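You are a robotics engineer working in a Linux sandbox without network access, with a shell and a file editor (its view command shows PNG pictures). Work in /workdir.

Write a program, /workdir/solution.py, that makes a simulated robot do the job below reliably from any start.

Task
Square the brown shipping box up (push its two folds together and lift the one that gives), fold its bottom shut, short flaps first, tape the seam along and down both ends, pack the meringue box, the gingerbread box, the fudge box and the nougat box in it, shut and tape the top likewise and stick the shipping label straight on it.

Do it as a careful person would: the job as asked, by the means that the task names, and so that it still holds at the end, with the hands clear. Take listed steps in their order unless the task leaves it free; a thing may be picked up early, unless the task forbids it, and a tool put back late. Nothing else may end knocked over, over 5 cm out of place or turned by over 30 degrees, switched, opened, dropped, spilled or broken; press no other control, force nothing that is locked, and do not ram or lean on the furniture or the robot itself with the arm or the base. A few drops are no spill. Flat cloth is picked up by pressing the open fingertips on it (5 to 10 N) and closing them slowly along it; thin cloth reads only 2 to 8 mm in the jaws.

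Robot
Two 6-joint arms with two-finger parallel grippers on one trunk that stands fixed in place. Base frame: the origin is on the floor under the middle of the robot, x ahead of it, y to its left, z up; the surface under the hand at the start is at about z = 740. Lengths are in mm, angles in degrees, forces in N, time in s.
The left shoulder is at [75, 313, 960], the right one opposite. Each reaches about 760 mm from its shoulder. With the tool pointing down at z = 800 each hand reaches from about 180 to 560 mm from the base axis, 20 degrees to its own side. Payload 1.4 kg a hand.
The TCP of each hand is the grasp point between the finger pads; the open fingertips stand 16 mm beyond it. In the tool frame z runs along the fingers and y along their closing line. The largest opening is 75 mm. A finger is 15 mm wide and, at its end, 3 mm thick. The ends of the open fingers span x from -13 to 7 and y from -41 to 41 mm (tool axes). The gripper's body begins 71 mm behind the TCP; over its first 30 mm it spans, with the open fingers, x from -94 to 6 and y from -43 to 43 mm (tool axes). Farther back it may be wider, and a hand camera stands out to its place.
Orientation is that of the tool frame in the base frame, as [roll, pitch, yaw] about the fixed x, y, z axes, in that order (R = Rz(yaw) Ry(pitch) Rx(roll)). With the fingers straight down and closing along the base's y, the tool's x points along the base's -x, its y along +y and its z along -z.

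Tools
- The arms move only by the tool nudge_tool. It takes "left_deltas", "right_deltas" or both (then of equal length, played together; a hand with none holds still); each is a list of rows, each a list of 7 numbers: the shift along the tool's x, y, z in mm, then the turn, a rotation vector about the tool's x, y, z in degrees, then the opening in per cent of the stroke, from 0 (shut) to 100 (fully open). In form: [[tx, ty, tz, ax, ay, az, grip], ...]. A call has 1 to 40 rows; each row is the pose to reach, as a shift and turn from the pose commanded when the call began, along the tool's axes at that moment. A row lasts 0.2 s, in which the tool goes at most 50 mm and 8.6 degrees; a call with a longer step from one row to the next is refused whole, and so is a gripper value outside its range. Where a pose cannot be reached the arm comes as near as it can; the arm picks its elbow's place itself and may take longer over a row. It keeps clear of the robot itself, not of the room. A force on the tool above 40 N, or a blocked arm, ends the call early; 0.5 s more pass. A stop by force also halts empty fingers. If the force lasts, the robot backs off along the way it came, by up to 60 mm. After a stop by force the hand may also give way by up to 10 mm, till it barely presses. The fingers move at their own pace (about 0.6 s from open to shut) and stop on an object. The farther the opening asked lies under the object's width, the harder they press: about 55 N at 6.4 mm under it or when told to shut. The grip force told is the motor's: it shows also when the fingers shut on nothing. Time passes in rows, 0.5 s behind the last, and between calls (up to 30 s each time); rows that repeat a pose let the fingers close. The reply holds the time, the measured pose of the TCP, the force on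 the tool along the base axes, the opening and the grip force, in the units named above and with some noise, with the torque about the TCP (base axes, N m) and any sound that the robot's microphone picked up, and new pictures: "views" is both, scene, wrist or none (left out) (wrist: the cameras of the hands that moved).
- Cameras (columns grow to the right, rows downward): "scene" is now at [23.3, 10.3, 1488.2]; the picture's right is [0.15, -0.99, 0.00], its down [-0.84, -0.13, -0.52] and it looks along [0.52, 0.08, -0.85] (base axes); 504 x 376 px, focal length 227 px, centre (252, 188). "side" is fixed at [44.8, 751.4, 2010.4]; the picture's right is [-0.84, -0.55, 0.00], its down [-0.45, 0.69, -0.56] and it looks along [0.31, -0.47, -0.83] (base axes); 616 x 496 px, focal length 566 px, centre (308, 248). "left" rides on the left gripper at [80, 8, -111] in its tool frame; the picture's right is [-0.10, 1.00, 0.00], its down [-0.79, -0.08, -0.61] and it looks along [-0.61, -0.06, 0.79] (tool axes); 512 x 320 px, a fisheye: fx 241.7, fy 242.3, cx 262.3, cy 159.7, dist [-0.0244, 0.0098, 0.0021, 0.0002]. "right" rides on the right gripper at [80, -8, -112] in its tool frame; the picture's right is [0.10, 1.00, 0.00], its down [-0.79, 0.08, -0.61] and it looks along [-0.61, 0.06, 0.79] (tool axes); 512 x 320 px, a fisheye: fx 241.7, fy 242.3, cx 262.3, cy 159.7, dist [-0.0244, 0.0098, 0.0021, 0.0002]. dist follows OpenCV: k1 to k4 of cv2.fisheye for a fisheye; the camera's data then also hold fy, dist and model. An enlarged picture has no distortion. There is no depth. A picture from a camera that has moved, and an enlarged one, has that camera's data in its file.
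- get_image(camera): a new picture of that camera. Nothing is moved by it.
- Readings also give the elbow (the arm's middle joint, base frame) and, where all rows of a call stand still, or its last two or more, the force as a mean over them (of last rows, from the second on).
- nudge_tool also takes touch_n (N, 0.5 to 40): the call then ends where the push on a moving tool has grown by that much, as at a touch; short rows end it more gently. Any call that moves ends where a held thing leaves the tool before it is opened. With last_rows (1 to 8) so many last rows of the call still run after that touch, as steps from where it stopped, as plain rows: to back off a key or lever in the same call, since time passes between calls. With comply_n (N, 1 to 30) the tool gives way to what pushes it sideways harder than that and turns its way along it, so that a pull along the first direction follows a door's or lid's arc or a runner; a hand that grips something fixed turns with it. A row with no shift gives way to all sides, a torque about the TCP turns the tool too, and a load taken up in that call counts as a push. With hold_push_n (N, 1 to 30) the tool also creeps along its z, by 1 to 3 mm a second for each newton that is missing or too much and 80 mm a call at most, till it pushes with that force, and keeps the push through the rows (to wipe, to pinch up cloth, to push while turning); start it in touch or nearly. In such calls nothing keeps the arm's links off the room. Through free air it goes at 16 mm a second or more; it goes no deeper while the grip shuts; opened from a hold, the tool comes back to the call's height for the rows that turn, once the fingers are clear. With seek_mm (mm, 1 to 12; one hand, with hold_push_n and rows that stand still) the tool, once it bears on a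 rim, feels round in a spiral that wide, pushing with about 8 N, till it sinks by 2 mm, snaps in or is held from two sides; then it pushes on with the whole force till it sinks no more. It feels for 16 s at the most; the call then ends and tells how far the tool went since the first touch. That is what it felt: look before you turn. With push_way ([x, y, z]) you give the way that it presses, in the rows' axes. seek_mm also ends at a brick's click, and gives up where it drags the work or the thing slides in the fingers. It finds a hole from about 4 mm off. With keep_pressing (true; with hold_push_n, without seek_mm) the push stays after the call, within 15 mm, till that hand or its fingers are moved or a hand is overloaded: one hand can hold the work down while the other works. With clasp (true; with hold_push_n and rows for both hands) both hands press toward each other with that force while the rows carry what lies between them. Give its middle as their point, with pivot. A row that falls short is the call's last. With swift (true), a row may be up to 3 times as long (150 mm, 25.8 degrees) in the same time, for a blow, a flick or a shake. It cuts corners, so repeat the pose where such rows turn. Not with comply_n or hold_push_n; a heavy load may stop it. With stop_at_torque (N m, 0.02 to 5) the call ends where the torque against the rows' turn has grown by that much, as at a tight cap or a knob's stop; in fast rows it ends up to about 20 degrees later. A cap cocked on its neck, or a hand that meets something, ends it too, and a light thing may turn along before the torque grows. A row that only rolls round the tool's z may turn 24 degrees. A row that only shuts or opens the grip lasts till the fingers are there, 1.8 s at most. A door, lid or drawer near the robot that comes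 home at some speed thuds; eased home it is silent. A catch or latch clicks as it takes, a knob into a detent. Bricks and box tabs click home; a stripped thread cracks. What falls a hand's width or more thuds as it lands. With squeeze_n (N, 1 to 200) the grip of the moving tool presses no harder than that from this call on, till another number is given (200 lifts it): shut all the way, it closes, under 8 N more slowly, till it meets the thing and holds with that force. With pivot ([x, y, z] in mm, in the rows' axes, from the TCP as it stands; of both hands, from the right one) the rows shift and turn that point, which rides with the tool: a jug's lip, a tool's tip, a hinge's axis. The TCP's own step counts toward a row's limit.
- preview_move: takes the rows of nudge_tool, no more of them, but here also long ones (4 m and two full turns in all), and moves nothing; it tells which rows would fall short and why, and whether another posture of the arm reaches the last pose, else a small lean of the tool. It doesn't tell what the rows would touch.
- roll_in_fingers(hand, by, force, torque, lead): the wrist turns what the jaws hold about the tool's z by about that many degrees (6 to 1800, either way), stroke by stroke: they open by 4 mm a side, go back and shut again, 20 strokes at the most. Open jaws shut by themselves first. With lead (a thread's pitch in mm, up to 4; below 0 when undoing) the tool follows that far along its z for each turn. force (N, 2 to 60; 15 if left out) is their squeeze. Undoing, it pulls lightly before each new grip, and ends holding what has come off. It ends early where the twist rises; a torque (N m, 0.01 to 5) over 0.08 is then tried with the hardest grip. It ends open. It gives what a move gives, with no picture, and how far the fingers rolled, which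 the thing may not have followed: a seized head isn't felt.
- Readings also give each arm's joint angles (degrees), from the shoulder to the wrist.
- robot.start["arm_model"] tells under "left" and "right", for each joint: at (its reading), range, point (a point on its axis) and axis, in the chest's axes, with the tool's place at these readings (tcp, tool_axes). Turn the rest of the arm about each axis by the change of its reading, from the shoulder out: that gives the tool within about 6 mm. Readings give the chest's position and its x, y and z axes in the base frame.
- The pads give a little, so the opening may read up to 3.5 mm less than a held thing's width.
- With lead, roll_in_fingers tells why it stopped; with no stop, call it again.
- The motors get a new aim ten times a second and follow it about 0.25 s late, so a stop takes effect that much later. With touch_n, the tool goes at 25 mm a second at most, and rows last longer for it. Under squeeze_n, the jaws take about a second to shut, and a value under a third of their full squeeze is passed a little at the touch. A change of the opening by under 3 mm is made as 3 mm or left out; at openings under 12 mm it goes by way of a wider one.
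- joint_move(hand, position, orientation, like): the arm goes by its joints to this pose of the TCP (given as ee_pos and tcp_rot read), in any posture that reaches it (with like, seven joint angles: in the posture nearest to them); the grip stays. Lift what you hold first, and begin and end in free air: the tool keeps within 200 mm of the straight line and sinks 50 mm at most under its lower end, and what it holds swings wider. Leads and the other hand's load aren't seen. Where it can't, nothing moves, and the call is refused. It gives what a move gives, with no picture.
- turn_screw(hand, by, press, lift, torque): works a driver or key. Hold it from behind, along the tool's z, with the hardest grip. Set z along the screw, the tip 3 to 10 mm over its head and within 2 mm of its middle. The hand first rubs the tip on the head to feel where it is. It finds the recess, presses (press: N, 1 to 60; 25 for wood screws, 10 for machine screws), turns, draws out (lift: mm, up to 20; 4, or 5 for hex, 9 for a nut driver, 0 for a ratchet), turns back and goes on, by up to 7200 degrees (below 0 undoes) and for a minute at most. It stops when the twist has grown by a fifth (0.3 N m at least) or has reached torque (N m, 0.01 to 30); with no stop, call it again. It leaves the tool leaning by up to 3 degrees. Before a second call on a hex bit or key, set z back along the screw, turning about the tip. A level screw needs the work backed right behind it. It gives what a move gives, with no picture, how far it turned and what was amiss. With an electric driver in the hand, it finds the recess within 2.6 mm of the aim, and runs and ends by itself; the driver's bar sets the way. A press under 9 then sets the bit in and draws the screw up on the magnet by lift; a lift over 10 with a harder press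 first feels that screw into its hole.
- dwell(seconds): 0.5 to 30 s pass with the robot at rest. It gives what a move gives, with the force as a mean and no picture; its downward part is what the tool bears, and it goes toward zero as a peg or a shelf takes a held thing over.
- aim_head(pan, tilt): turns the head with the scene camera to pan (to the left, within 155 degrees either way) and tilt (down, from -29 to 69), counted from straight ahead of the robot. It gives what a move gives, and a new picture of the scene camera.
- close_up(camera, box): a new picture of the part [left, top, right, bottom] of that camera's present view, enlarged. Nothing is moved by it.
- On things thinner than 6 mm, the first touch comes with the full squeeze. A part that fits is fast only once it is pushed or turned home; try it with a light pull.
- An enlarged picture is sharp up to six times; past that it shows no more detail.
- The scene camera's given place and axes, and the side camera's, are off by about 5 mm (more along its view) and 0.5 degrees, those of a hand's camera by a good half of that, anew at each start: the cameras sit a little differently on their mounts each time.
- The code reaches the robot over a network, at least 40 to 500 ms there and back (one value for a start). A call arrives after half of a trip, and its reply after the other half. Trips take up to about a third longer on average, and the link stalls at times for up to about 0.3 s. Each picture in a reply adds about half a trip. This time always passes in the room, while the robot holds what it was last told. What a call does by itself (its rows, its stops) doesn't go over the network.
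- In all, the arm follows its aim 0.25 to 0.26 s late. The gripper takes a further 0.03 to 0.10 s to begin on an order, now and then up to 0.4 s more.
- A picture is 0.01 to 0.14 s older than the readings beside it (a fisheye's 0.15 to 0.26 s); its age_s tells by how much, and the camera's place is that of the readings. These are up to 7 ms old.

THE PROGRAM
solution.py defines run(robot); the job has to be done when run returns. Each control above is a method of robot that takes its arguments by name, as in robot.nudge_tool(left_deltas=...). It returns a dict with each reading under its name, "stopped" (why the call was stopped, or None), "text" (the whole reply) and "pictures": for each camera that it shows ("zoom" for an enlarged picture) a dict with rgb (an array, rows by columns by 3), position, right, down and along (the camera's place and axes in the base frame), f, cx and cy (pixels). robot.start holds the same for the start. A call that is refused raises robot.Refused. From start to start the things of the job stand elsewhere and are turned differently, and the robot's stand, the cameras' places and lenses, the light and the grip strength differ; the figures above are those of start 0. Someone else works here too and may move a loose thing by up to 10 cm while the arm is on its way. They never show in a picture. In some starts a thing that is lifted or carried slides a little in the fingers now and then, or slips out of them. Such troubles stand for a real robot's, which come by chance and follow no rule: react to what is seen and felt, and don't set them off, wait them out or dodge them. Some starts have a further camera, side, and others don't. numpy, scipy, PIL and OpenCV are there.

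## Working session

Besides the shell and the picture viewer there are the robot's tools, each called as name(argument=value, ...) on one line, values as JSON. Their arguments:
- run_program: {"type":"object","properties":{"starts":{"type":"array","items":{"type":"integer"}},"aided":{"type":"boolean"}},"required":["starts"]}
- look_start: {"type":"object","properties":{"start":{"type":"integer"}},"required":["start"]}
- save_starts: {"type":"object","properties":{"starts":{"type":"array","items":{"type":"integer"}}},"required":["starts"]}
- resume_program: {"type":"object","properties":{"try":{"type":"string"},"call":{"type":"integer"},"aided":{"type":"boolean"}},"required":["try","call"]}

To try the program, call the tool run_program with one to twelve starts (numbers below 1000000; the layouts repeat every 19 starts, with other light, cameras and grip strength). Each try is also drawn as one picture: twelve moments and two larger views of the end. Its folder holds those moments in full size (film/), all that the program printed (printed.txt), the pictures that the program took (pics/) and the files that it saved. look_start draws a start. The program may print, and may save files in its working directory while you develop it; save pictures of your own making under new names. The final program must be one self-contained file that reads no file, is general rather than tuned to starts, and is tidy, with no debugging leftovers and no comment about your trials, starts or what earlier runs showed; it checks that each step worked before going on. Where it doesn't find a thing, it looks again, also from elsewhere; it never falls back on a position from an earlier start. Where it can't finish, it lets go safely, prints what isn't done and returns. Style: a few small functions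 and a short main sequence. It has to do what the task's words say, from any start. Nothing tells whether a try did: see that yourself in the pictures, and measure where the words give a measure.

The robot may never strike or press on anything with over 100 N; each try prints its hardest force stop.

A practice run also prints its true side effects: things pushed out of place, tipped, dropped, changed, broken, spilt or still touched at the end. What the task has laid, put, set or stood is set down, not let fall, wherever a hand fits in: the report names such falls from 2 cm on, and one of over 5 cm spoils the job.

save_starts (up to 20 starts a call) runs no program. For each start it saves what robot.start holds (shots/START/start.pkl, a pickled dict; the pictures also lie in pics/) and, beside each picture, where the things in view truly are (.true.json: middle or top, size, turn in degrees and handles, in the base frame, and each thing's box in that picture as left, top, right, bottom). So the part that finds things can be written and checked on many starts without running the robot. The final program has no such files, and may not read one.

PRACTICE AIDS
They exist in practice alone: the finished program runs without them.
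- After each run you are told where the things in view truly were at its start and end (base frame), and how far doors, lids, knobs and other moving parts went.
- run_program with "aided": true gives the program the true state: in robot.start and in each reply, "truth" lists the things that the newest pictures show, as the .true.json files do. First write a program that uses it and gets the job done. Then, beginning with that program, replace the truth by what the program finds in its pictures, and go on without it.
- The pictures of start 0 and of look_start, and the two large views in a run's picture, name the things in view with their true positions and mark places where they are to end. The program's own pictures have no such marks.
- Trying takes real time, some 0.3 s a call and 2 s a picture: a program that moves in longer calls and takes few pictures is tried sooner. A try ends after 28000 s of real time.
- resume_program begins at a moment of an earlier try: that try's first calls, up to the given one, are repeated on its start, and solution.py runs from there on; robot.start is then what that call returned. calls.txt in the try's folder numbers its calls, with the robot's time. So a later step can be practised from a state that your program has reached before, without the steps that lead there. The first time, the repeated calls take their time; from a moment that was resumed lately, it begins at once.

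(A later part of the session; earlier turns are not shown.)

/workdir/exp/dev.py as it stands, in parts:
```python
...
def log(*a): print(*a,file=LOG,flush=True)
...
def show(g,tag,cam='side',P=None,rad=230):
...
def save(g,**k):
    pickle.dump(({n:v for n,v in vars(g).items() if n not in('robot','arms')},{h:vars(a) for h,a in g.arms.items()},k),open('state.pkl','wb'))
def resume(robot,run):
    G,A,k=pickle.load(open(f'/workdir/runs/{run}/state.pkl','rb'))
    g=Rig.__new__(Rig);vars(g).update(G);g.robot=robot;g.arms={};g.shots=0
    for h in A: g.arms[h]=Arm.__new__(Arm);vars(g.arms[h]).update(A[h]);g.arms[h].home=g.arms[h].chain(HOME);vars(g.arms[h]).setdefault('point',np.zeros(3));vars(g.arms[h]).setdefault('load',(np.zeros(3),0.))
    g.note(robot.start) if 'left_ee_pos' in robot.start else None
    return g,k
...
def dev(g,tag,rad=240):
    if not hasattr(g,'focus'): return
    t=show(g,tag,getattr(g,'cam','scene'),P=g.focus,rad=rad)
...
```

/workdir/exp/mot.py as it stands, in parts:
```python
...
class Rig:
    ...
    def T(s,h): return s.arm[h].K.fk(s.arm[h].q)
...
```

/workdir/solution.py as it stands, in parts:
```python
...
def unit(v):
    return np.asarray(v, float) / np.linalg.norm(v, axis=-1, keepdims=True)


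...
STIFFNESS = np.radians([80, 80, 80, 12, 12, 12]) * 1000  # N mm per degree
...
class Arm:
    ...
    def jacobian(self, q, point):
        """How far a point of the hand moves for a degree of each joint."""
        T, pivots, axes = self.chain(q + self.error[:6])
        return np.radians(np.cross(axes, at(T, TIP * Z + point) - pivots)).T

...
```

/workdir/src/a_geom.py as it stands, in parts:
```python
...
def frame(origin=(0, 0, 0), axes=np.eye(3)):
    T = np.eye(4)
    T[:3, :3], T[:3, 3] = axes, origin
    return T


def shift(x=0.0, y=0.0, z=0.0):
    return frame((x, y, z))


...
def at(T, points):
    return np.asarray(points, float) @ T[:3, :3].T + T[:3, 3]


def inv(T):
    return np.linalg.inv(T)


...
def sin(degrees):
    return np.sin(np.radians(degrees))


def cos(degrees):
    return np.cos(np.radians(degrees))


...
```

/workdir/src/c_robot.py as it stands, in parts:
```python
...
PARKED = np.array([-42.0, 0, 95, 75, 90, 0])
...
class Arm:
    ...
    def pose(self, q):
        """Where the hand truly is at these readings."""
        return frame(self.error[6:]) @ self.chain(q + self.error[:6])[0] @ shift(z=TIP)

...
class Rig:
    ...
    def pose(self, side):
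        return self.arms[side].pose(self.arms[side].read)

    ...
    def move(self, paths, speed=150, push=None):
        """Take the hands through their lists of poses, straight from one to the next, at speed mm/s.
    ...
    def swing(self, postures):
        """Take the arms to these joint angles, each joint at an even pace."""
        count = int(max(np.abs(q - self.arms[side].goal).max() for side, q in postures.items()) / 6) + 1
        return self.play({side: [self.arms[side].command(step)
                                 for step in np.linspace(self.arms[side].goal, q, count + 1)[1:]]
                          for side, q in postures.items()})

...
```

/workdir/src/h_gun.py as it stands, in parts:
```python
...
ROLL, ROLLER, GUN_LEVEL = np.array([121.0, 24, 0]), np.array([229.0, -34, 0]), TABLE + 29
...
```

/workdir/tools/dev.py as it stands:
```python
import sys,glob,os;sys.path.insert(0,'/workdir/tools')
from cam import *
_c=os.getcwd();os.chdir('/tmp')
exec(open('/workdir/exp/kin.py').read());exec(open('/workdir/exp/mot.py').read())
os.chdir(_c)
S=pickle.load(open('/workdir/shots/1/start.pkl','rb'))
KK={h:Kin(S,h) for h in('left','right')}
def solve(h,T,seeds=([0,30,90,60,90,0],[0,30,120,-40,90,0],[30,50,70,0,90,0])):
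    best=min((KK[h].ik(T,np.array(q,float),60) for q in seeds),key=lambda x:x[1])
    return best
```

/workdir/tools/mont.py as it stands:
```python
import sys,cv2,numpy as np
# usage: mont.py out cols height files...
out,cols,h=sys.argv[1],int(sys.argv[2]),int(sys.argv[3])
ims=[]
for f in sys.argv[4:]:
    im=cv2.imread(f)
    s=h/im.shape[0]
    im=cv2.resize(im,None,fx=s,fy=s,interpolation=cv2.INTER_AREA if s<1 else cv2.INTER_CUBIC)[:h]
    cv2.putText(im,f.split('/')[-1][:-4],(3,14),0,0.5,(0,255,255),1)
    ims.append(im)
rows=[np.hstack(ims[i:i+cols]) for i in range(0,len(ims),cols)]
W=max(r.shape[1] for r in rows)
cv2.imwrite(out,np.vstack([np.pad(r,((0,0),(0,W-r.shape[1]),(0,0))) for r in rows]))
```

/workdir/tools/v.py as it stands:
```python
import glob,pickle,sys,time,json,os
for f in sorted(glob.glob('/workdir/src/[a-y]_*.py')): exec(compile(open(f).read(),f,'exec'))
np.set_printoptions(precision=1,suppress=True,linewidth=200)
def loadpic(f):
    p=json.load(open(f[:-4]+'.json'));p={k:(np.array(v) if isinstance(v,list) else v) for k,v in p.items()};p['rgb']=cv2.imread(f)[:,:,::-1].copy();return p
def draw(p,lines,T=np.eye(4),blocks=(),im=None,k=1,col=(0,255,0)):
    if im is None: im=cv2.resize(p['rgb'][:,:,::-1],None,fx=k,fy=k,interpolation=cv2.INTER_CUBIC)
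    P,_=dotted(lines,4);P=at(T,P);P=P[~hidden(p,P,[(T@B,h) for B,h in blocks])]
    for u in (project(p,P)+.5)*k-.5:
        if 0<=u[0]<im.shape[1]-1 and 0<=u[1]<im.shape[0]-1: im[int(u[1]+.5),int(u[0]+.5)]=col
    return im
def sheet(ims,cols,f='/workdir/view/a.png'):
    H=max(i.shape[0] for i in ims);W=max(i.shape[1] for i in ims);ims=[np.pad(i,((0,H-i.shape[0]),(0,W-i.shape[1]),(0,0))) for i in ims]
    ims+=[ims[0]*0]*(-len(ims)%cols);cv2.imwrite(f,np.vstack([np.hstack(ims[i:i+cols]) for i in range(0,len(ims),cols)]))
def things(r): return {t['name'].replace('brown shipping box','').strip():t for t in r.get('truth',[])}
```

```bash
cd /workdir; cat exp/dev.py; for e in 8 18 20 21 25 26 27 28 30; do echo "#### e$e"; cat exp/e$e.py; done; cat mk.sh l.sh; cat tools/lay.py
```

```text
# ---- dev helpers
import pickle,os
np.set_printoptions(precision=1,suppress=True,linewidth=200)
LOG=open('log.txt','w')
def log(*a): print(*a,file=LOG,flush=True)
def things(r): return {t['name'].replace('brown shipping box','').strip():t for t in r.get('truth',[])}
def show(g,tag,cam='side',P=None,rad=230):
    if P is None: r=g.robot.get_image(camera=cam)
    else:
        p=g.side if cam=='side' else g.camera;P=np.array(P,float);size=np.array(p['rgb'].shape[1::-1])
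        half=np.minimum(size/size[1]*rad*scale(p,P),size/2).astype(int);m=np.clip(project(p,P),half,size-half).astype(int)
        r=g.robot.close_up(camera=cam,box=np.r_[m-half,m+half].tolist())
    g.shots=getattr(g,'shots',0)+1;os.makedirs('s',exist_ok=True)
    cv2.imwrite('s/%02d_%s.png'%(g.shots,tag),list(r['pictures'].values())[0]['rgb'][:,:,::-1])
    t=things(r)
    log(tag,'|',' '.join(f"{''.join(w[0] for w in k.split())}={v['now']:.0f}" for k,v in sorted(t.items()) if 'now' in v and abs(v['now'])>0.6),'| in',t.get('inside',{}).get('top'),t.get('inside',{}).get('yaw'),'| box',t.get('',{}).get('centre'),t.get('',{}).get('tilt'),'| tips',g.pose('left')[:3,3],g.pose('right')[:3,3])
    u=t.get(getattr(g,'watch',None))
    if u: log('     ',{k:v for k,v in u.items() if k in('centre','yaw','tilt','handles','foot_top_z')},'Fr',g.last['right_force'],g.opening('right'))
    new=[k for k in t if 'tape' in k and k!='red tape gun']
    for k in new: log('     ',t[k])
    return t
def save(g,**k):
    pickle.dump(({n:v for n,v in vars(g).items() if n not in('robot','arms')},{h:vars(a) for h,a in g.arms.items()},k),open('state.pkl','wb'))
def resume(robot,run):
    G,A,k=pickle.load(open(f'/workdir/runs/{run}/state.pkl','rb'))
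    g=Rig.__new__(Rig);vars(g).update(G);g.robot=robot;g.arms={};g.shots=0
    for h in A: g.arms[h]=Arm.__new__(Arm);vars(g.arms[h]).update(A[h]);g.arms[h].home=g.arms[h].chain(HOME);vars(g.arms[h]).setdefault('point',np.zeros(3));vars(g.arms[h]).setdefault('load',(np.zeros(3),0.))
    g.note(robot.start) if 'left_ee_pos' in robot.start else None
    return g,k
def lowest(T,op=0):
    return min(at(T,finger_corners(s,op))[:,2].min() for s in(-1,1))
def touch(g,h,T,op=0):
    a=g.arms[h];T=shift(z=TABLE-lowest(T,op))@T
    g.move({h:shift(z=14)@T});g.settle(h);g.move({h:shift(z=-12)@T},speed=30);g.rest()
    q=a.read-(a.goal-a.read)/6;dz=TABLE-lowest(a.pose(q),op);log('touch',h,'dz',dz,g.pose(h)[:3,3]-T[:3,3],g.last[h+'_force'])
    g.move({h:shift(z=14)@T},speed=60);a.error[8]+=dz
def st(g,h,tag=''):
    a=g.arms[h];G=g.goal(h)[:3,3]
    log(tag,h[0],'goal',G,'is',g.pose(h)[:3,3]-G,'told',a.pose(a.told)[:3,3]-G,'F',np.array(g.last[h+'_force']))
def preview(g,h,Ts):
    a=g.arms[h];base=inv(a.chain(a.told)[0]);q=a.goal;rows=[]
    for T in Ts:
        q,m=a.solve(T)
        if m>2: return None
        D=base@a.chain(q)[0];rows.append([*D[:3,3].tolist(),*rotvec(D).tolist(),a.grip])
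    return g.robot.preview_move(**{h+'_deltas':rows})
def leaning(tip,yaw,tilt,pitch):
    return turn(level(yaw),tilt,np.array(tip,float))@hand(tip,yaw,pitch)
def creep(g,h,T,n):
    A=g.goal(h)
    for i in range(n): g.move({h:between(A,T,(i+1)/n)},speed=20);g.settle(h)
def dev(g,tag,rad=240):
    if not hasattr(g,'focus'): return
    t=show(g,tag,getattr(g,'cam','scene'),P=g.focus,rad=rad)
UN=[0]
def unreach(*a):
    UN[0]+=1
    if UN[0]<4 or UN[0]%20==0: log('UNREACH',UN[0],*a)
#### e8
def run(robot):
    g=Rig(robot);g.side=robot.start['pictures'].get('side')
    for h in HANDS: g.anchor(h)
    g.swing({h:PARKED for h in HANDS})
    g.camera=g.note(robot.aim_head(pan=0,tilt=55))['pictures']['scene']
    B=box_blocks(skew=2);L=block_edges(B)
    T,s=locate(Edges(g.look((430,-30,TABLE),300)),L,aim((400,-30,TABLE+6.8),-X,-Y),(170,0,170,0,45,0),B);log(T[:3,3],s)
    p=g.look(T[:3,3],165)
    T2,s=locate(Edges(p),L,T,(12,18,12,1,1,1),B);log(T2[:3,3],rotvec(inv(T)@T2),s)
    g.camera_error=shift(z=TABLE+6.8-T2[2,3]);T2=g.camera_error@T2
    V={}
    for h in HANDS:
        V[h]=show_fingers(g,h);fit_arm(g.arms[h],V[h])
    z=[g.look([470,y,750],250) for y in(350,0,-350)]
    pickle.dump((V,robot.start,p,z),open('out.pkl','wb'))
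    g.rest();save(g,box=T2)
#### e18
def run(robot):
    g,k=resume(robot,'017_start1');B=k['box'];c=B[:3,3];F=shift(c[0],c[1],TABLE)@turn(Z,heading(B[:3,0])+90);g.focus=c+70*Z
    g.grip({'left':0})
    prise(g,F)
    g.swing({'left':PARKED});dev(g,'after')
    F=find_flat(g,F,200,(50,15))
    erect(g,F)
    g.swing({h:PARKED for h in HANDS});g.rest(5);dev(g,'end');save(g,bench=F)
#### e20
def run(robot):
    g,k=resume(robot,'042_start1');F=k['bench'];g.focus=np.array([450,20,880.]);g.cam='side'
    B=box_blocks(skew=93)
    T,s=locate(Edges(g.look((460,20,820),190)),block_edges(B),F@shift(y=-66)@lying(93),(50,0,50,0,15,0),B);log(T[:3,3],s)
    seat=frame(T[:3,3])@turn(Z,heading(T[:3,0])+90)
    upend(g,seat@shift(-33),shift(475,0,TABLE+164)@turn(Z,22),185)
    g.swing({h:PARKED for h in HANDS});g.cam='scene';dev(g,'end');save(g)
#### e21
def run(robot):
    g,k=resume(robot,'046_start1');g.focus=np.array([465,0,930.]);g.cam='scene'
    seat=find_box(g,shift(475,0,TABLE+131)@turn(Z,22),OPEN,OPEN)
    fold_short(g,seat)
    g.swing({h:PARKED for h in HANDS});dev(g,'end')
    seat=find_box(g,seat,(0,90,0,90),OPEN);save(g,seat=seat)
#### e25
def bend(rig, seat, wall, let_go=None):
    way = 1 if wall == 0 else -1
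    def pinch(angle, back=0):
        return seat @ STANDING @ flap_frame(wall, angle) @ hand((-way*(LONG - CARD - 30), -CARD / 2, 52), 90 - 90 * way, 20) @ shift(z=-back)
    log('strain',rig.arms['left'].strain([pinch(a) for a in (0,40,78)]))
    rig.grip({"left": 36})
    rig.move({"left": [pinch(0, 90), pinch(0, 45)]})
    rig.settle("left");dev(rig,'by')
    rig.move({"left": pinch(0)}, speed=50)
    rig.settle("left")
    rig.grip({"left": 0});dev(rig,'pinch')
    for a in (0,15,30,50,65,78):
        rig.move({"left": pinch(a)}, speed=60, push={"left": -6 * Z})
        st(rig,'left');dev(rig,'f%d'%a)
    if let_go: let_go()
    rig.rest(12);dev(rig,'held')
    rig.move({"left": [pinch(60), pinch(47)]}, speed=60, push={"left": np.zeros(3)})
    rig.grip({"left": 30});dev(rig,'open')
    rig.move({"left": pinch(47, 90)}, speed=80)
def run(robot):
    g,k=resume(robot,'048_start1');g.focus=np.array([465,0,930.]);g.cam='scene'
    seat=k['seat']
    g.grip({'right':75})
    H=seat@hand((-28,0,DEEP-10),0,62)
    g.move({'right':[shift(z=110)@H,shift(z=45)@H]});g.settle('right')
    g.move({'right':H},speed=40,push={'right':-1.5*Z});dev(g,'hold')
    def off():
        g.move({'right':[shift(z=60)@H,shift(z=100)@H@shift(z=-30)]},push={'right':np.zeros(3)});g.swing({'right':PARKED})
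    bend(g,seat,2,off)
    bend(g,seat,0)
    g.swing({h:PARKED for h in HANDS});dev(g,'end')
    seat=find_box(g,seat,(47,88,47,88),OPEN);save(g,seat=seat)
#### e26
def gunlog(g,tag,rad=200):
    t=show(g,tag,'scene',P=g.focus,rad=rad);u=t.get('red tape gun')
def run(robot):
    g,k=resume(robot,'052_start1');g.focus=np.array([440,-220,780.]);g.cam='scene';g.watch='red tape gun'
    G=find_gun(g,shift(385,-220,GUN_LEVEL),(30,30,0,0,0,15))
    A=hand((38,0,-10),0,72)
    g.grip({'right':50})
    g.move({'right':[shift(z=150)@G@A,shift(z=45)@G@A]});g.settle('right');gunlog(g,'over')
    g.move({'right':G@A},speed=50);g.settle('right');g.grip({'right':0});gunlog(g,'grip');st(g,'right')
    g.move({'right':shift(z=30)@G@A},speed=40,push={'right':3*Z});g.rest(1);gunlog(g,'lift');st(g,'right');find_gun(g,g.pose('right')@inv(locals().get('B',A)),(6,6,6,6,15,5))
    g.move({'right':shift(z=60)@G@A},speed=40);g.rest(5);gunlog(g,'lift');st(g,'right');find_gun(g,g.pose('right')@inv(locals().get('B',A)),(6,6,6,6,15,5))
    g.move({'right':shift(z=50)@G@A},speed=40);g.rest(5);gunlog(g,'lift');st(g,'right');find_gun(g,g.pose('right')@inv(locals().get('B',A)),(6,6,6,6,15,5))
    P=shift(300,-190,769)@turn(Z,-46)@shift(-45)
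    g.move({'right':[shift(-40,-10,55)@G@A,shift(z=55)@P@A]},speed=60);gunlog(g,'carried');st(g,'right')
    g.move({'right':shift(z=-2)@P@A},speed=30,push={'right':np.zeros(3)});g.rest(1);gunlog(g,'down');st(g,'right')
    g.grip({'right':50});g.move({'right':shift(z=90)@P@A});g.swing({'right':PARKED});P=find_gun(g,P,(20,20,0,0,0,10));gunlog(g,'free')
    B=hand((45,0,-10),0,85,180)
    log(g.arms['right'].solve(P@B),g.arms['right'].solve(shift(z=90)@P@B))
    g.swing({'right':g.arms['right'].solve(shift(z=110)@P@B)[0]})
    g.move({'right':shift(z=45)@P@B});g.settle('right');gunlog(g,'over')
    g.move({'right':P@B},speed=50);g.settle('right');g.grip({'right':0});gunlog(g,'grip')
    g.move({'right':shift(z=50)@P@B},speed=40,push={'right':3*Z});g.rest(1);gunlog(g,'lift');st(g,'right');find_gun(g,g.pose('right')@inv(locals().get('B',A)),(6,6,6,6,15,5))
    save(g,seat=k['seat'],B=B,P=P,home=G)
#### e27
def gun_at(S,s,z,e): return S@frame((s,0,z),np.array([[-cos(e),0,-sin(e)],[-sin(e),0,cos(e)],[0,1,0]]).T)@frame(-ROLLER)
def two(g,tag,P=None):
    P=g.focus if P is None else P
    show(g,tag,'scene',P=P,rad=170);show(g,tag+'S','side',P=P,rad=200)
def run(robot):
    g,k=resume(robot,'054_start1');g.focus=np.array([470,-30,930.]);g.cam='scene'
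    seat,B=k['seat'],k['B'];a=g.arms['right']
    a.load=(at(inv(B),(100,8,0)),4.5);a.point=at(inv(B),ROLLER)
    S=seat@shift(z=DEEP+CARD)@turn(Z,90)
    KEY=[(-165,40,97),(-150,-55,97),(-126,-55,97),(-126,12,97),(-60,12,70),(122,12,35),(126,-55,35),(126,-55,55)]
    for key in KEY: log(key,a.solve(gun_at(S,*key)@B),a.strain(gun_at(S,*key)@B))
    g.move({'right':shift(z=200)@k['P']@B},push={'right':np.zeros(3)})
    g.move({'right':gun_at(S,-200,60,97)@B},speed=100);g.settle('right');g.rest();two(g,'ready')
    log('told-read',a.told-a.read,'give',a.give(a.goal),'bias',a.bias,'lead',a.lead)
    T=find_gun(g,g.pose('right')@inv(B),(8,8,8,5,5,5))
    H=seat@hand((0,72,DEEP+CARD),-90,45)
    g.grip({'left':66})
    g.move({'left':[shift(z=130)@H,shift(z=75)@H]});g.settle('left')
    g.move({'left':shift(z=45)@H},speed=40)
    g.move({'left':shift(z=20)@H},speed=40,push={'left':-10*Z});dev(g,'half')
    g.arms['left'].grip=60
    g.move({'left':H},speed=30,push={'left':-15*Z});g.rest(5);st(g,'left');two(g,'shut')
    g.move({'right':gun_at(S,-150,-55,97)@B},speed=60);g.settle('right');two(g,'by',at(S,(-130,0,-20)))
    T=find_gun(g,g.pose('right')@inv(B),(8,8,8,5,5,5))
    save(g,seat=seat,B=B,P=k['P'],home=k['home'],S=S,H=H)
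#### e28
def gun_at(S,s,z,e): return S@frame((s,0,z),np.array([[-cos(e),0,-sin(e)],[-sin(e),0,cos(e)],[0,1,0]]).T)@frame(-ROLLER)
def run(robot):
    g,k=resume(robot,'055_start1');g.focus=np.array([470,-30,930.]);g.cam='scene'
    seat,B,S,H=k['seat'],k['B'],k['S'],k['H'];a=g.arms['right']
    def go(s,z,e,fs,fz,speed=40,cam='scene'):
        g.move({'right':gun_at(S,s,z,e)@B},speed=speed,push={'right':S[:3,:3]@(fs,0,fz)})
        show(g,'s%d_z%d_e%d'%(s,z,e),cam,P=at(S,(s*.6,0,0)),rad=150)
        log('   roller',at(inv(S)@g.pose('right'),a.point),'F',S[:3,:3].T@g.last['right_force'])
    g.watch=None
    go(-126,-55,97,0,0);go(-126,-55,97,4,0)
    go(-126,-25,97,4,1);go(-126,0,97,4,2)
    go(-122,9,95,3,-1);go(-112,12,92,2,-4)
    go(-70,12,80,2,-6);go(-20,12,72,2,-6,cam='side')
    g.move({'left':[H,shift(z=25)@H@shift(z=-30)]},speed=40,push={'left':np.zeros(3)});g.swing({'left':PARKED});dev(g,'leftoff')
    go(40,12,55,2,-7);go(100,12,38,2,-7,cam='side')
    save(g,**k)
#### e30
def gun_at(S,s,z,e): return S@frame((s,0,z),np.array([[-cos(e),0,-sin(e)],[-sin(e),0,cos(e)],[0,1,0]]).T)@frame(-ROLLER)
def run(robot):
    g,k=resume(robot,'055_start1');g.focus=np.array([470,-30,930.]);g.cam='scene'
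    seat,B,S0,H=k['seat'],k['B'],k['S'],k['H'];a=g.arms['right']
    def go(s,z,e,fs,fz,speed=40,cam=None):
        g.move({'right':gun_at(S,s,z,e)@B},speed=speed,push={'right':S[:3,:3]@(fs,0,fz)})
        log((s,z,e,fs),'roller',at(inv(S)@g.pose('right'),a.point),'F',S[:3,:3].T@g.last['right_force'],[l for l in g.last['text'].splitlines() if 'heard' in l])
        if cam: show(g,'s%d_z%d_e%d'%(s,z,e),cam,P=at(S,(-115,0,-30)),rad=110)
    g.watch=None
    for y,e,f in ((-52,125,5),(0,138,5),(52,155,5)):
        S=S0@shift(y=y)
        go(-165,-50,e,0,0,80);go(-145,-60,e,0,0);go(-126,-60,e,0,0);go(-126,-60,e,f,0);go(-126,-25,e,f,0,20);go(-126,-25,e,0,0);go(-165,-20,e,0,0,cam='scene')
        go(-200,-20,e,0,0);go(-230,20,e,0,0);go(-260,80,e,0,0,80)
    g.move({'right':gun_at(S,-330,150,100)@B},speed=100)
    show(g,'end','side',P=at(S0,(-115,0,-30)),rad=110)
#!/bin/bash
cd /workdir; cat src/[a-y]_*.py exp/dev.py exp/$1.py > solution.py; python3 -m py_compile solution.py
#!/bin/bash
# l.sh [cols height] : log of last run and montage of its shots
cd /workdir; d=$(ls -d runs/* | tail -1); echo $d; cat $d/log.txt | cut -c1-220; tail -1 $d/calls.txt; rm -f view/a.png
[ -n "$1" ] && python3 tools/mont.py view/a.png $1 $2 $(ls $d/s/*.png | sed -n "${3:-p}"); date +%H:%M
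exec(open('/workdir/tools/v.py').read())
def log(*a): pass
FL={0:(466,5,-29),1:(478,100,0),2:(366,55,7),3:(444,-25,11),4:(378,-50,0),5:(374,-71,28),6:(359,-114,-29),7:(514,104,-13),8:(426,-157,13),9:(438,53,-34),10:(271,66,8),11:(428,50,0),12:(447,-40,16),13:(347,32,-1),14:(466,-9,17),15:(428,50,0),16:(486,-31,-4),17:(469,-58,16),18:(378,50,0)}
def truth(n):
    T={}
    for f in glob.glob(f'/workdir/shots/{n}/pics/*.true.json'):
        d=json.load(open(f))
        for t in (d if isinstance(d,list) else d['things']): T[t['name']]=t
    return T
START=pickle.load(open('/workdir/shots/1/start.pkl','rb'))
ARM={h:Arm(START,h) for h in HANDS}
def bench(n): return shift(*FL[n][:2],TABLE)@turn(Z,FL[n][2])
```

View /workdir/start0/pics/000_scene.png

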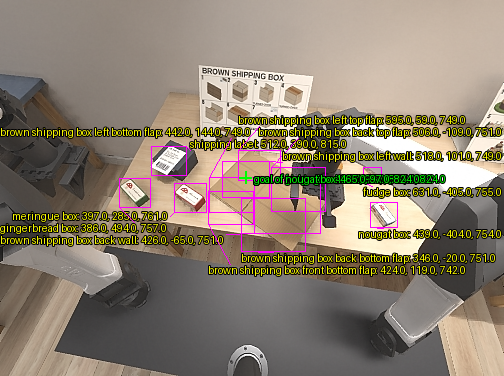

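```bash
cd /workdir; ls runs/056_start1/s runs/055_start1/s; cat runs/056_start1/log.txt | cut -c1-250; python3 tools/mont.py view/a.png 3 420 runs/055_start1/s/*shut*.png runs/055_start1/s/*by*.png $(ls runs/056_start1/s/*.png | tail -2); ls view pics | head -40; cat /tmp/s4.py
```

```text
runs/055_start1/s:
01_ready.png
02_readyS.png
03_half.png
04_shut.png
05_shutS.png
06_by.png
07_byS.png

runs/056_start1/s:
01_s-126_z-55_e97.png
02_s-126_z-55_e97.png
03_s-126_z-25_e97.png
04_s-126_z0_e97.png
05_s-122_z9_e95.png
06_s-112_z12_e92.png
07_s-70_z12_e80.png
08_s-20_z12_e72.png
09_leftoff.png
10_s40_z12_e55.png
11_s100_z12_e38.png
s-126_z-55_e97 | bbf=90 bw=91 fbf=90 lbf=90 lw=89 rbf=90 rw=89 | in [483.0, 5.0, 916.0] -70.0 | box [406.0, -23.0, 871.0] 90 | tips [437.   69.  922.7] [ 536.9 -167.5 1045.7]
   roller [-125.2    0.1  -58.8] F [-1.7 -8.6 -3.7]
s-126_z-55_e97 | bbf=90 bw=91 fbf=90 lbf=90 lw=89 rbf=90 rw=89 | in [483.0, 5.0, 916.0] -70.0 | box [406.0, -23.0, 871.0] 90 | tips [437.5  69.6 922.7] [ 535.9 -166.1 1044.1]
   roller [-122.3    1.5  -60. ] F [-6.4 -8.4 -2. ]
s-126_z-25_e97 | bbf=90 bw=91 fbf=90 ftf=-1 lbf=90 lw=89 rbf=90 | in [483.0, 5.0, 916.0] -70.0 | box [406.0, -23.0, 871.0] 90 | tips [437.5  69.6 922.7] [ 536.7 -165.6 1078.7]
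   roller [-122.6   -3.9  -25.8] F [ -6.1   0.1 -10.5]
s-126_z0_e97 | bbf=90 bw=91 fbf=90 ftf=-1 lbf=90 lw=89 rbf=90 | in [484.0, 5.0, 916.0] -70.0 | box [407.0, -23.0, 871.0] 90 | tips [437.4  69.7 922.3] [ 530.3 -145.5 1118.8]
   roller [-90.   -6.3  18.3] F [-0.6  0.9 -8.9]
s-122_z9_e95 | bbf=90 bw=91 fbf=90 ftf=-1 lbf=90 lw=89 rbf=90 | in [484.0, 5.0, 916.0] -70.0 | box [407.0, -23.0, 871.0] 90 | tips [437.4  69.7 922.3] [ 526.  -137.4 1110.2]
   roller [-86.8   3.8   7.9] F [-2.   0.7 -9.4]
s-112_z12_e92 | bbf=90 bw=91 fbf=90 ftf=-1 lbf=90 lw=89 rbf=90 | in [484.0, 5.0, 916.0] -70.0 | box [407.0, -23.0, 871.0] 90 | tips [437.4  69.7 922.3] [ 521.5 -125.5 1112.7]
   roller [-86.6   4.    6.5] F [-2.5 -1.6 -5.4]
s-70_z12_e80 | bbf=90 bw=91 fbf=90 ftf=-1 lbf=90 lw=89 rbf=90 | in [484.0, 5.0, 916.0] -70.0 | box [407.0, -23.0, 871.0] 90 | tips [437.8  69.5 922.4] [ 497.   -53.3 1117.9]
   roller [-51.9   1.9   5. ] F [-4.4  6.7 -2.4]
s-20_z12_e72 | bbf=90 btf=2 bw=91 fbf=90 ftf=-1 lbf=90 lw=89 rbf=90 | in None None | box [407.0, -23.0, 871.0] 90 | tips [437.8  69.5 922.4] [ 471.9   17.6 1117.9]
   roller [-3.8  2.1  5.8] F [-5.7  7.  -1.3]
leftoff | bbf=90 bw=91 fbf=90 ftf=-1 lbf=90 lw=89 rbf=90 rw=89 | in [484.0, 5.0, 916.0] -70.0 | box [407.0, -23.0, 871.0] 90 | tips [256.1 473.1 999.4] [ 471.6   19.2 1118.2]
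s40_z12_e55 | bbf=90 bw=91 fbf=90 lbf=90 lw=89 rbf=90 rw=89 | in [483.0, 4.0, 916.0] -70.0 | box [406.0, -23.0, 871.0] 90 | tips [254.1 472.5 999.8] [ 435.3  126.  1105.3]
   roller [59.8 -2.1  5.5] F [-7.9  6.3 -0.2]
s100_z12_e38 | bbf=90 bw=91 fbf=90 lbf=90 lw=89 rbf=90 | in [483.0, 3.0, 916.0] -70.0 | box [406.0, -25.0, 871.0] 90 | tips [253.9 472.2 999.4] [ 395.5  233.8 1031.2]
   roller [125.9   6.3 -39.4] F [-14.5   9.1  -6.2]
pics:

view:
a.png
exec(open('/workdir/tools/lay.py').read())
def gun_at(S,s,z,e): return S@frame((s,0,z),np.array([[-cos(e),0,-sin(e)],[-sin(e),0,cos(e)],[0,1,0]]).T)@frame(-ROLLER)
B=hand((45,0,-10),0,85,180)
def pts(a,T):
    q,_=a.solve(T);P=a.chain(q)[1];t=np.linspace(0,1,12)[:,None]
    L=[P[i]+(P[i+1]-P[i])*t for i in range(1,5)]+[at(T,np.array([0,0,-186])+t*(0,0,110)),at(T,np.array([0,0,-140])+t*(100,0,0))]
    return np.vstack(L)
for x,y,yaw in ((469,0,19),(469,-60,19),(480,-60,30),(450,-120,15)):
  seat=shift(x,y,871)@turn(Z,yaw);S=seat@shift(z=55)@turn(Z,90)
  G=[gun_at(S,*k) for k in ((95,12,40),(126,-60,35),(126,-60,65))]
  print(x,y,yaw,'right strain',[round(ARM['right'].strain(gun_at(S,*k)@B)) for k in ((-140,-60,138),(-126,0,130),(-20,12,80),(95,12,40),(126,-60,35),(126,-60,15),(126,-60,65))])
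  res=[]
  for ty in (-60,-30,0):
   for tw in (0,-30,-60,-90):
    for p in (45,55,65,75):
     for r in (0,-45,45,-90,90):
      H=seat@hand((0,ty,55),tw,p,r);s=ARM['left'].strain([H,shift(z=40)@H])
      if s>5: continue
      L=pts(ARM['left'],H);d=min(np.linalg.norm(L[:,None]-pts(ARM['right'],g@B),axis=2).min() for g in G)
      gp=np.vstack([at(g,[ROLL,(0,0,0),(-60,0,0)]) for g in G]);dg=np.linalg.norm(L[:,None]-gp,axis=2).min()
      res.append((round(min(d,dg)),round(d),round(dg),ty,tw,p,r))
  print(sorted(res)[::-1][:6])
```

View /workdir/view/a.png

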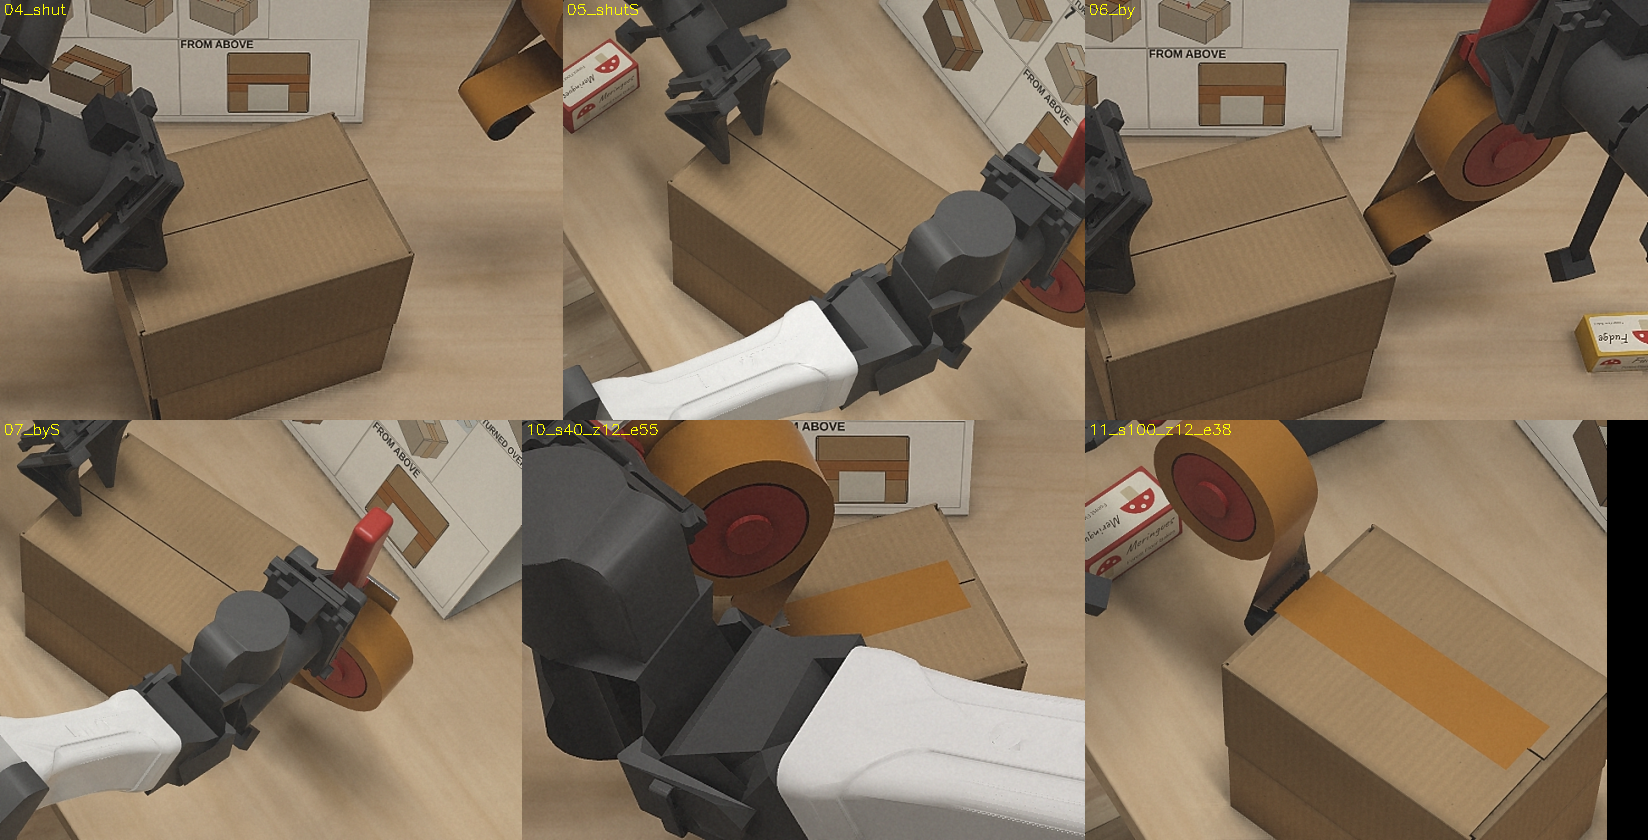

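```bash
cd /workdir; cat > exp/e31.py <<'E'
def gun_at(S,s,z,e): return S@frame((s,0,z),np.array([[-cos(e),0,-sin(e)],[-sin(e),0,cos(e)],[0,1,0]]).T)@frame(-ROLLER)
def run(robot):
    g,k=resume(robot,'055_start1');g.focus=np.array([470,-30,930.]);g.cam='scene'
    seat,B,S,H=k['seat'],k['B'],k['S'],k['H'];a=g.arms['right']
    def go(s,z,e,fs,fz,speed=40,cam=None):
        g.move({'right':gun_at(S,s,z,e)@B},speed=speed,push={'right':S[:3,:3]@(fs,0,fz)})
        log((s,z,e,fs,fz),'roller',at(inv(S)@g.pose('right'),a.point),'F',S[:3,:3].T@g.last['right_force'],[l for l in g.last['text'].splitlines() if 'heard' in l])
        if cam: show(g,'s%d_z%d_e%d'%(s,z,e),cam,P=at(S,(np.clip(s,-100,100),0,-20)),rad=120)
    g.watch=None
    go(-165,-60,135,0,0,80);go(-140,-70,135,0,0);go(-126,-70,135,0,0);go(-126,-70,135,5,0)
    go(-126,-25,135,5,0,20,'scene');go(-126,-5,130,4,0,20);go(-124,6,120,2,-1,20);go(-118,11,110,1,-2,20);go(-108,12,100,0,-5,20,'scene')
    go(-70,12,85,0,-6);go(-20,12,72,0,-6)
    g.move({'left':[H,shift(z=25)@H@shift(z=-30)]},speed=40,push={'left':np.zeros(3)});g.swing({'left':PARKED})
    go(40,12,55,0,-6);go(85,12,40,0,-5);go(100,12,35,0,-4,cam='side')
    save(g,**k)
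E
./mk.sh e31
```

```text
(no output)
```

resume_program(try="055_start1", call=371, aided=true)

```text
start 1: the program ran to its end; ended at 748 s after 19 calls; force stops 0; side effects: order gun is still touched; picture: runs/060_start1/film.png
truly, at the start (base frame, mm): meringue box middle [409.0, 337.0, 761.0], turned -169.0 degrees; brown shipping box inside top [433.0, 180.0, 823.0], turned -90.0 degrees; gingerbread box middle [401.0, 509.0, 757.0], turned -46.0 degrees; fudge box middle [491.0, -370.0, 755.0], turned 93.0 degrees; nougat box middle [379.0, -408.0, 754.0], turned 130.0 degrees; shipping label middle [583.0, 400.0, 815.0], turned -90.0 degrees; short toadstool stem middle [448.0, -570.0, 777.0], turned -90.0 degrees; tall toadstool stem middle [498.0, -620.0, 788.0], turned -90.0 degrees; chocolate fir middle [548.0, -570.0, 795.0], turned -90.0 degrees; red tape gun middle [486.0, -204.0, 769.0], turned -2.0 degrees; short toadstool stem middle [448.0, -670.0, 777.0], turned -90.0 degrees; chocolate fir middle [548.0, -620.0, 795.0], turned -90.0 degrees; cake pillar middle [598.0, -570.0, 801.0], turned -90.0 degrees; drying block middle [523.0, -645.0, 754.0], turned -90.0 degrees; chocolate fir middle [548.0, -670.0, 795.0], turned -90.0 degrees; cake pillar middle [598.0, -620.0, 801.0], turned -90.0 degrees
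truly, at the end (base frame, mm): brown shipping box middle [351.0, 202.0, 871.0], turned -69.0 degrees; meringue box middle [401.0, 365.0, 761.0], turned -162.0 degrees; brown shipping box inside top [427.0, 231.0, 916.0], turned -69.0 degrees; gingerbread box middle [401.0, 509.0, 757.0], turned -46.0 degrees; fudge box middle [491.0, -370.0, 755.0], turned 93.0 degrees; nougat box middle [379.0, -408.0, 754.0], turned 130.0 degrees; red tape gun middle [422.0, 184.0, 1040.0], turned -72.0 degrees; brown shipping box front bottom flap middle [382.0, 214.0, 946.0], turned to 53.2 degrees (shut 90.0, open 0.0); brown shipping box back bottom flap middle [476.0, 243.0, 947.0], turned to 53.1 degrees (shut 90.0, open 0.0); brown shipping box left bottom flap middle [402.0, 294.0, 919.0], turned to 88.9 degrees (shut 90.0, open 0.0); brown shipping box right bottom flap middle [455.0, 162.0, 919.0], turned to 88.9 degrees (shut 90.0, open 0.0); brown shipping box left wall middle [389.0, 333.0, 871.0], turned to 87.6 degrees (shut 90.0, open 0.0); brown shipping box back wall middle [506.0, 254.0, 871.0], turned to 92.4 degrees (shut 90.0, open 0.0); brown shipping box right wall middle [469.0, 124.0, 871.0], turned to 87.6 degrees (shut 90.0, open 0.0); brown shipping box front top flap middle [351.0, 202.0, 780.0], turned to -0.6 degrees (shut 90.0, open 0.0); brown shipping box left top flap middle [389.0, 333.0, 784.0], turned to 0.0 degrees (shut 90.0, open 0.0)
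truly, parts that move: brown shipping box left bottom flap turns from 90 (shut) to 0 (open) degrees: 90 at the start, 88.9 to 90 on the way, 88.9 at the end; brown shipping box left wall turns from 90 (shut) to 0 (open) degrees: 89.4 at the start, 87.6 to 89.4 on the way, 87.6 at the end; brown shipping box front bottom flap turns from 90 (shut) to 0 (open) degrees: 90.3 at the start, 53.2 to 90.3 on the way, 53.2 at the end; brown shipping box back bottom flap turns from 90 (shut) to 0 (open) degrees: 90.3 at the start, 53.1 to 90.3 on the way, 53.1 at the end; brown shipping box back wall turns from 90 (shut) to 0 (open) degrees: 90.6 at the start, 90.6 to 92.4 on the way, 92.4 at the end; brown shipping box left top flap turns from 90 (shut) to 0 (open) degrees: 0 at the start, 0 to 0 on the way, 0 at the end; brown shipping box right bottom flap turns from 90 (shut) to 0 (open) degrees: 90 at the start, 88.9 to 90 on the way, 88.9 at the end; brown shipping box front top flap turns from 90 (shut) to 0 (open) degrees: -1.1 at the start, -1.3 to -0.6 on the way, -0.6 at the end
```

```bash
cd /workdir; ./l.sh 3 420
```

```text
runs/060_start1
(-165, -60, 135, 0, 0) roller [-165.2    3.7  -68.2] F [ 5.6  7.6 -1.1] []
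(-140, -70, 135, 0, 0) roller [-139.9    2.1  -73.1] F [-4.2 -4.8 -3.5] []
(-126, -70, 135, 0, 0) roller [-127.4    2.3  -79.4] F [-4.8 -6.5 -7.3] []
(-126, -70, 135, 5, 0) roller [-124.7    3.   -79. ] F [-9.6 -5.4 -6.8] []
(-126, -25, 135, 5, 0) roller [-124.6    2.   -36. ] F [ -6.3   1.  -11.5] ['heard: rip']
s-126_z-25_e135 | bbf=90 bw=91 fbf=90 ftf=-1 lbf=90 lw=89 rbf=90 | in [484.0, 5.0, 916.0] -70.0 | box [407.0, -23.0, 871.0] 90 | tips [437.4  69.7 922.3] [ 566.4 -261.   995.7]
(-126, -5, 130, 4, 0) roller [-124.4    2.5  -16.1] F [-5.7  0.6 -9.8] []
(-124, 6, 120, 2, -1) roller [-125.4    4.3  -11.9] F [ -4.    0.3 -10. ] []
(-118, 11, 110, 1, -2) roller [-125.     9.7  -17.3] F [ -2.6   0.5 -10.5] []
(-108, 12, 100, 0, -5) roller [-125.3   33.1  -46.7] F [ -2.8  -0.2 -11. ] []
s-108_z12_e100 | bbf=90 bw=91 fbf=90 ftf=-1 lbf=90 lw=89 rbf=90 | in [484.0, 5.0, 916.0] -70.0 | box [407.0, -23.0, 871.0] 90 | tips [437.6  69.3 922.5] [ 529.6 -173.2 1053.6]
(-70, 12, 85, 0, -6) roller [-122.5   46.3  -48.4] F [-8.5  8.6 -8.1] []
(-20, 12, 72, 0, -6) roller [-120.4   56.3  -36.5] F [-15.7   8.4  -7.6] ['heard: snap']
(40, 12, 55, 0, -6) roller [ 34.3  20.2 -27.2] F [-9.6  8.3 -5.1] []
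(85, 12, 40, 0, -5) roller [ 86.7   8.6 -17.1] F [-12.4   8.   -4.8] []
(100, 12, 35, 0, -4) roller [105.2   4.7 -13.8] F [-15.1  11.3  -7. ] []
s100_z12_e35 | bbf=53 bw=92 fbf=53 lbf=89 lw=88 rbf=89 rw=88 | in [427.0, 231.0, 916.0] -69.0 | box [351.0, 202.0, 871.0] 90 | tips [253.1 472.4 999.4] [ 403.7  224.2 1048.8]
390 747.7 s close_up
10:11
```

View /workdir/view/a.png

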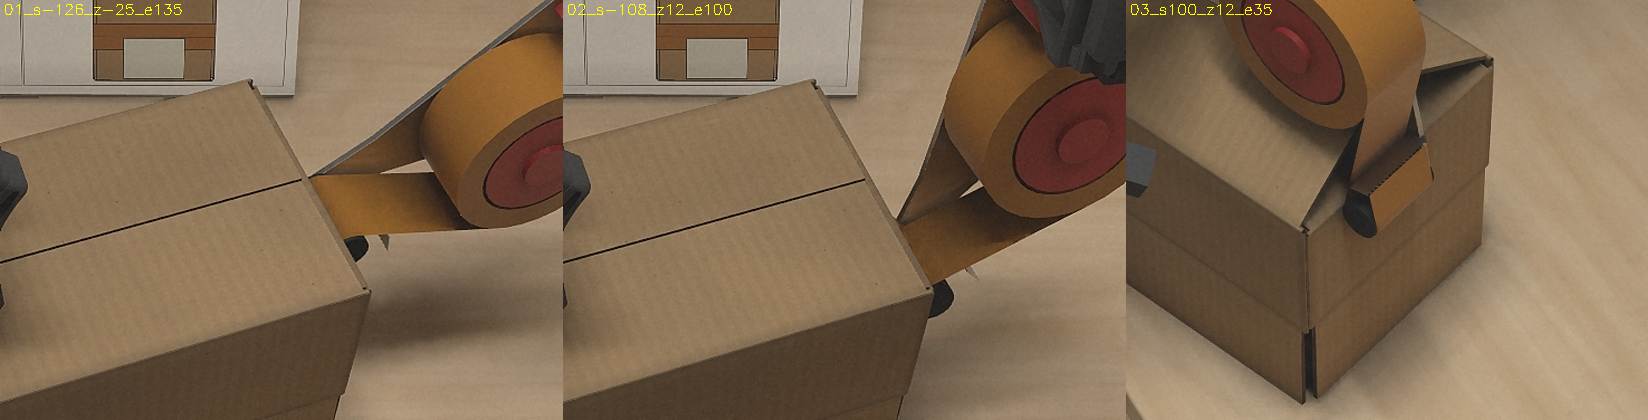

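```bash
cd /workdir; cat runs/055_start1/log.txt | cut -c1-200; cat > exp/gun.py <<'E'
def gun_at(S,s,z,e): return S@frame((s,0,z),np.array([[-cos(e),0,-sin(e)],[-sin(e),0,cos(e)],[0,1,0]]).T)@frame(-ROLLER)
class Stroke:
    def __init__(s,g,S,B): s.g,s.S,s.B,s.trim=g,S,B,np.zeros(3);s.a=g.arms['right']
    def where(s): return at(inv(s.S)@s.g.pose('right'),s.a.point)
    def go(s,u,z,e,fu=0,fz=0,tol=4,speed=40,cam=None,tries=4):
        g,S,a=s.g,s.S,s.a;F=S[:3,:3]@(fu,0,fz);P=np.eye(3)-(np.outer(unit(F),unit(F)) if F.any() else 0)
        heard=[]
        for i in range(tries):
            g.move({'right':gun_at(S,u,z,e)@s.B},speed=speed,push={'right':F+s.trim})
            heard+=[l for l in g.last['text'].splitlines() if 'heard' in l]
            J=a.jacobian(a.goal,a.point);K=inv(J*np.degrees(1/STIFFNESS)@J.T+np.eye(3))
            miss=P@at(a.pose(a.goal)-a.pose(a.read),a.point)
            s.trim=s.trim+0.7*P@K@miss;s.trim*=min(1,6/np.linalg.norm(s.trim))
            if np.linalg.norm(miss)<tol: break
        log((u,z,e,fu,fz),i,'roller',s.where(),'trim',S[:3,:3].T@s.trim,'F',S[:3,:3].T@g.last['right_force'],heard)
        if cam: show(g,'s%d_z%d_e%d'%(u,z,e),cam,P=at(S,(np.clip(u,-100,100),0,-20)),rad=120)
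E
cat > mk.sh <<'E'
#!/bin/bash
cd /workdir; cat src/[a-y]_*.py exp/dev.py exp/gun.py exp/$1.py > solution.py; python3 -m py_compile solution.py
E
cat > exp/e31.py <<'E'
def run(robot):
    g,k=resume(robot,'055_start1');g.focus=np.array([470,-30,930.]);g.cam='scene'
    seat,B,S,H=k['seat'],k['B'],k['S'],k['H'];a=g.arms['right'];go=Stroke(g,S,B).go
    g.watch=None
    go(-165,-60,135,speed=80);go(-140,-65,135,tol=2);go(-127,-65,135);go(-126,-65,135,4)
    for z in (-45,-25,-8): go(-126,z,135,4,speed=25)
    go(-127,-8,135,0.01,cam='scene');go(-128,20,125,tol=3);go(-108,20,100,tol=3,cam='scene');go(-108,12,100,0,-4);
    go(-85,12,92,0,-5,cam='scene');go(-55,12,83,0,-5);go(-20,12,72,0,-5)
    g.move({'left':[H,shift(z=25)@H@shift(z=-30)]},speed=40,push={'left':np.zeros(3)});g.swing({'left':PARKED})
    go(15,12,60,0,-5);go(50,12,50,0,-5);go(80,12,40,0,-4);go(100,12,35,0,-3,cam='side')
    save(g,**k)
E
./mk.sh e31
```

```text
(-165, 40, 97) (array([  6.7,   0.9, 106. ,  -8.5,  78.5,   3.7]), 0) 0
(-150, -55, 97) (array([  9.1,   5.6, 123.4, -30.7,  80.9,   4. ]), 0) 0
(-126, -55, 97) (array([ 13. ,   4.9, 124.2, -30.8,  84.8,   4.3]), 0) 0
(-126, 12, 97) (array([ 13. ,   0.3, 113.1, -15. ,  84.8,   4.3]), 0) 0
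(-60, 12, 70) (array([ 41.9,   6.1, 106.1, -13.7, 115.8, -20.1]), 0) 0
(122, 12, 35) (array([ 72. ,  58.1,  42.4,  -1.9, 148.3, -52.8]), 0) 0
(126, -55, 35) (array([ 72.2,  61. ,  52.2, -14.5, 148.5, -52.8]), 0) 0
(126, -55, 55) (array([ 67.7,  43. ,  73. , -16.1, 142.7, -32.1]), 0) 0
ready | bbf=44 bw=91 fbf=45 lbf=87 lw=89 rbf=87 rw=89 | in None None | box [404.0, -23.0, 871.0] 90 | tips [ 255.7  476.  1007.3] [ 559.9 -239.6 1165.8]
      {'centre': [564.0, -249.0, 1124.0], 'yaw': 106.0, 'tilt': 90, 'foot_top_z': [964.0, 1284.0], 'handles': [[562.0, -243.0, 1219.0]]} Fr [-3.1, 0.0, -2.9] 21.8
readyS | bbf=44 bw=91 fbf=45 lbf=87 lw=89 rbf=87 rw=89 | in None None | box [404.0, -23.0, 871.0] 90 | tips [ 255.7  476.  1007.3] [ 559.9 -239.6 1165.8]
      {'centre': [564.0, -249.0, 1124.0], 'yaw': 106.0, 'tilt': 90, 'foot_top_z': [964.0, 1284.0], 'handles': [[562.0, -243.0, 1219.0]]} Fr [-3.1, 0.0, -2.9] 21.8
told-read [-0.  -0.4 -0.9 -4.7 -0.8 -0.9] give [ 0.  -1.6 -1.6 -5.  -0.1  0.1] bias [ 0.3  0.4 -0.3 -0.9  0.2 -0.4] lead [-0.3  0.9  0.9  0.9 -0.9 -0.7]
gun [ 546.2 -247.7 1209.7] 102.1 0.72 rel [ 0.9 -1.9  5.4] [0.3 0.5 0.1]
half | bbf=76 bw=91 fbf=71 lbf=89 lw=89 rbf=89 | in [481.0, 4.0, 916.0] -70.0 | box [404.0, -24.0, 871.0] 90 | tips [437.1  70.1 938.8] [ 560.1 -239.9 1164. ]
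      {'centre': [564.0, -248.0, 1122.0], 'yaw': 109.0, 'tilt': 90, 'foot_top_z': [962.0, 1281.0], 'handles': [[562.0, -242.0, 1217.0]]} Fr [-1.6, 0.7, -3.2] 21.8
 l goal [446.   68.7 926. ] is [-9.7  0.5 -4. ] told [-50.2  27.9 -70.6] F [-0.1  2.2 18.1]
shut | bbf=90 bw=91 fbf=90 ftf=-1 lbf=90 lw=89 rbf=90 | in [483.0, 5.0, 916.0] -70.0 | box [406.0, -23.0, 871.0] 90 | tips [436.4  69.2 922. ] [ 560.2 -239.9 1161.9]
      {'centre': [564.0, -249.0, 1121.0], 'yaw': 110.0, 'tilt': 90, 'foot_top_z': [961.0, 1280.0], 'handles': [[562.0, -242.0, 1216.0]]} Fr [-0.8, 1.0, -2.6] 21.8
shutS | bbf=90 bw=91 fbf=90 ftf=-1 lbf=90 lw=89 rbf=90 | in [483.0, 5.0, 916.0] -70.0 | box [406.0, -23.0, 871.0] 90 | tips [436.4  69.2 922. ] [ 560.2 -239.9 1161.9]
      {'centre': [564.0, -249.0, 1121.0], 'yaw': 110.0, 'tilt': 90, 'foot_top_z': [961.0, 1280.0], 'handles': [[562.0, -242.0, 1216.0]]} Fr [-0.8, 1.0, -2.6] 21.8
by | bbf=90 bw=91 fbf=90 ftf=-1 lbf=90 lw=89 rbf=90 | in [483.0, 5.0, 916.0] -70.0 | box [406.0, -23.0, 871.0] 90 | tips [436.6  69.1 921.8] [ 542.8 -191.2 1047.9]
      {'centre': [548.0, -201.0, 1006.0], 'yaw': 111.0, 'tilt': 90, 'foot_top_z': [846.0, 1166.0], 'handles': [[546.0, -195.0, 1101.0]]} Fr [-0.2, -1.1, -1.3] 21.8
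byS | bbf=90 bw=91 fbf=90 ftf=-1 lbf=90 lw=89 rbf=90 | in [483.0, 5.0, 916.0] -70.0 | box [406.0, -23.0, 871.0] 90 | tips [436.6  69.1 921.8] [ 542.8 -191.2 1047.9]
      {'centre': [548.0, -201.0, 1006.0], 'yaw': 111.0, 'tilt': 90, 'foot_top_z': [846.0, 1166.0], 'handles': [[546.0, -195.0, 1101.0]]} Fr [-0.2, -1.1, -1.3] 21.8
gun [ 543.2 -203.9 1083.2] 121.9 0.77 rel [ 8.5  7.8 -6.2] [ 0.5 -1.6 -0.7]
```

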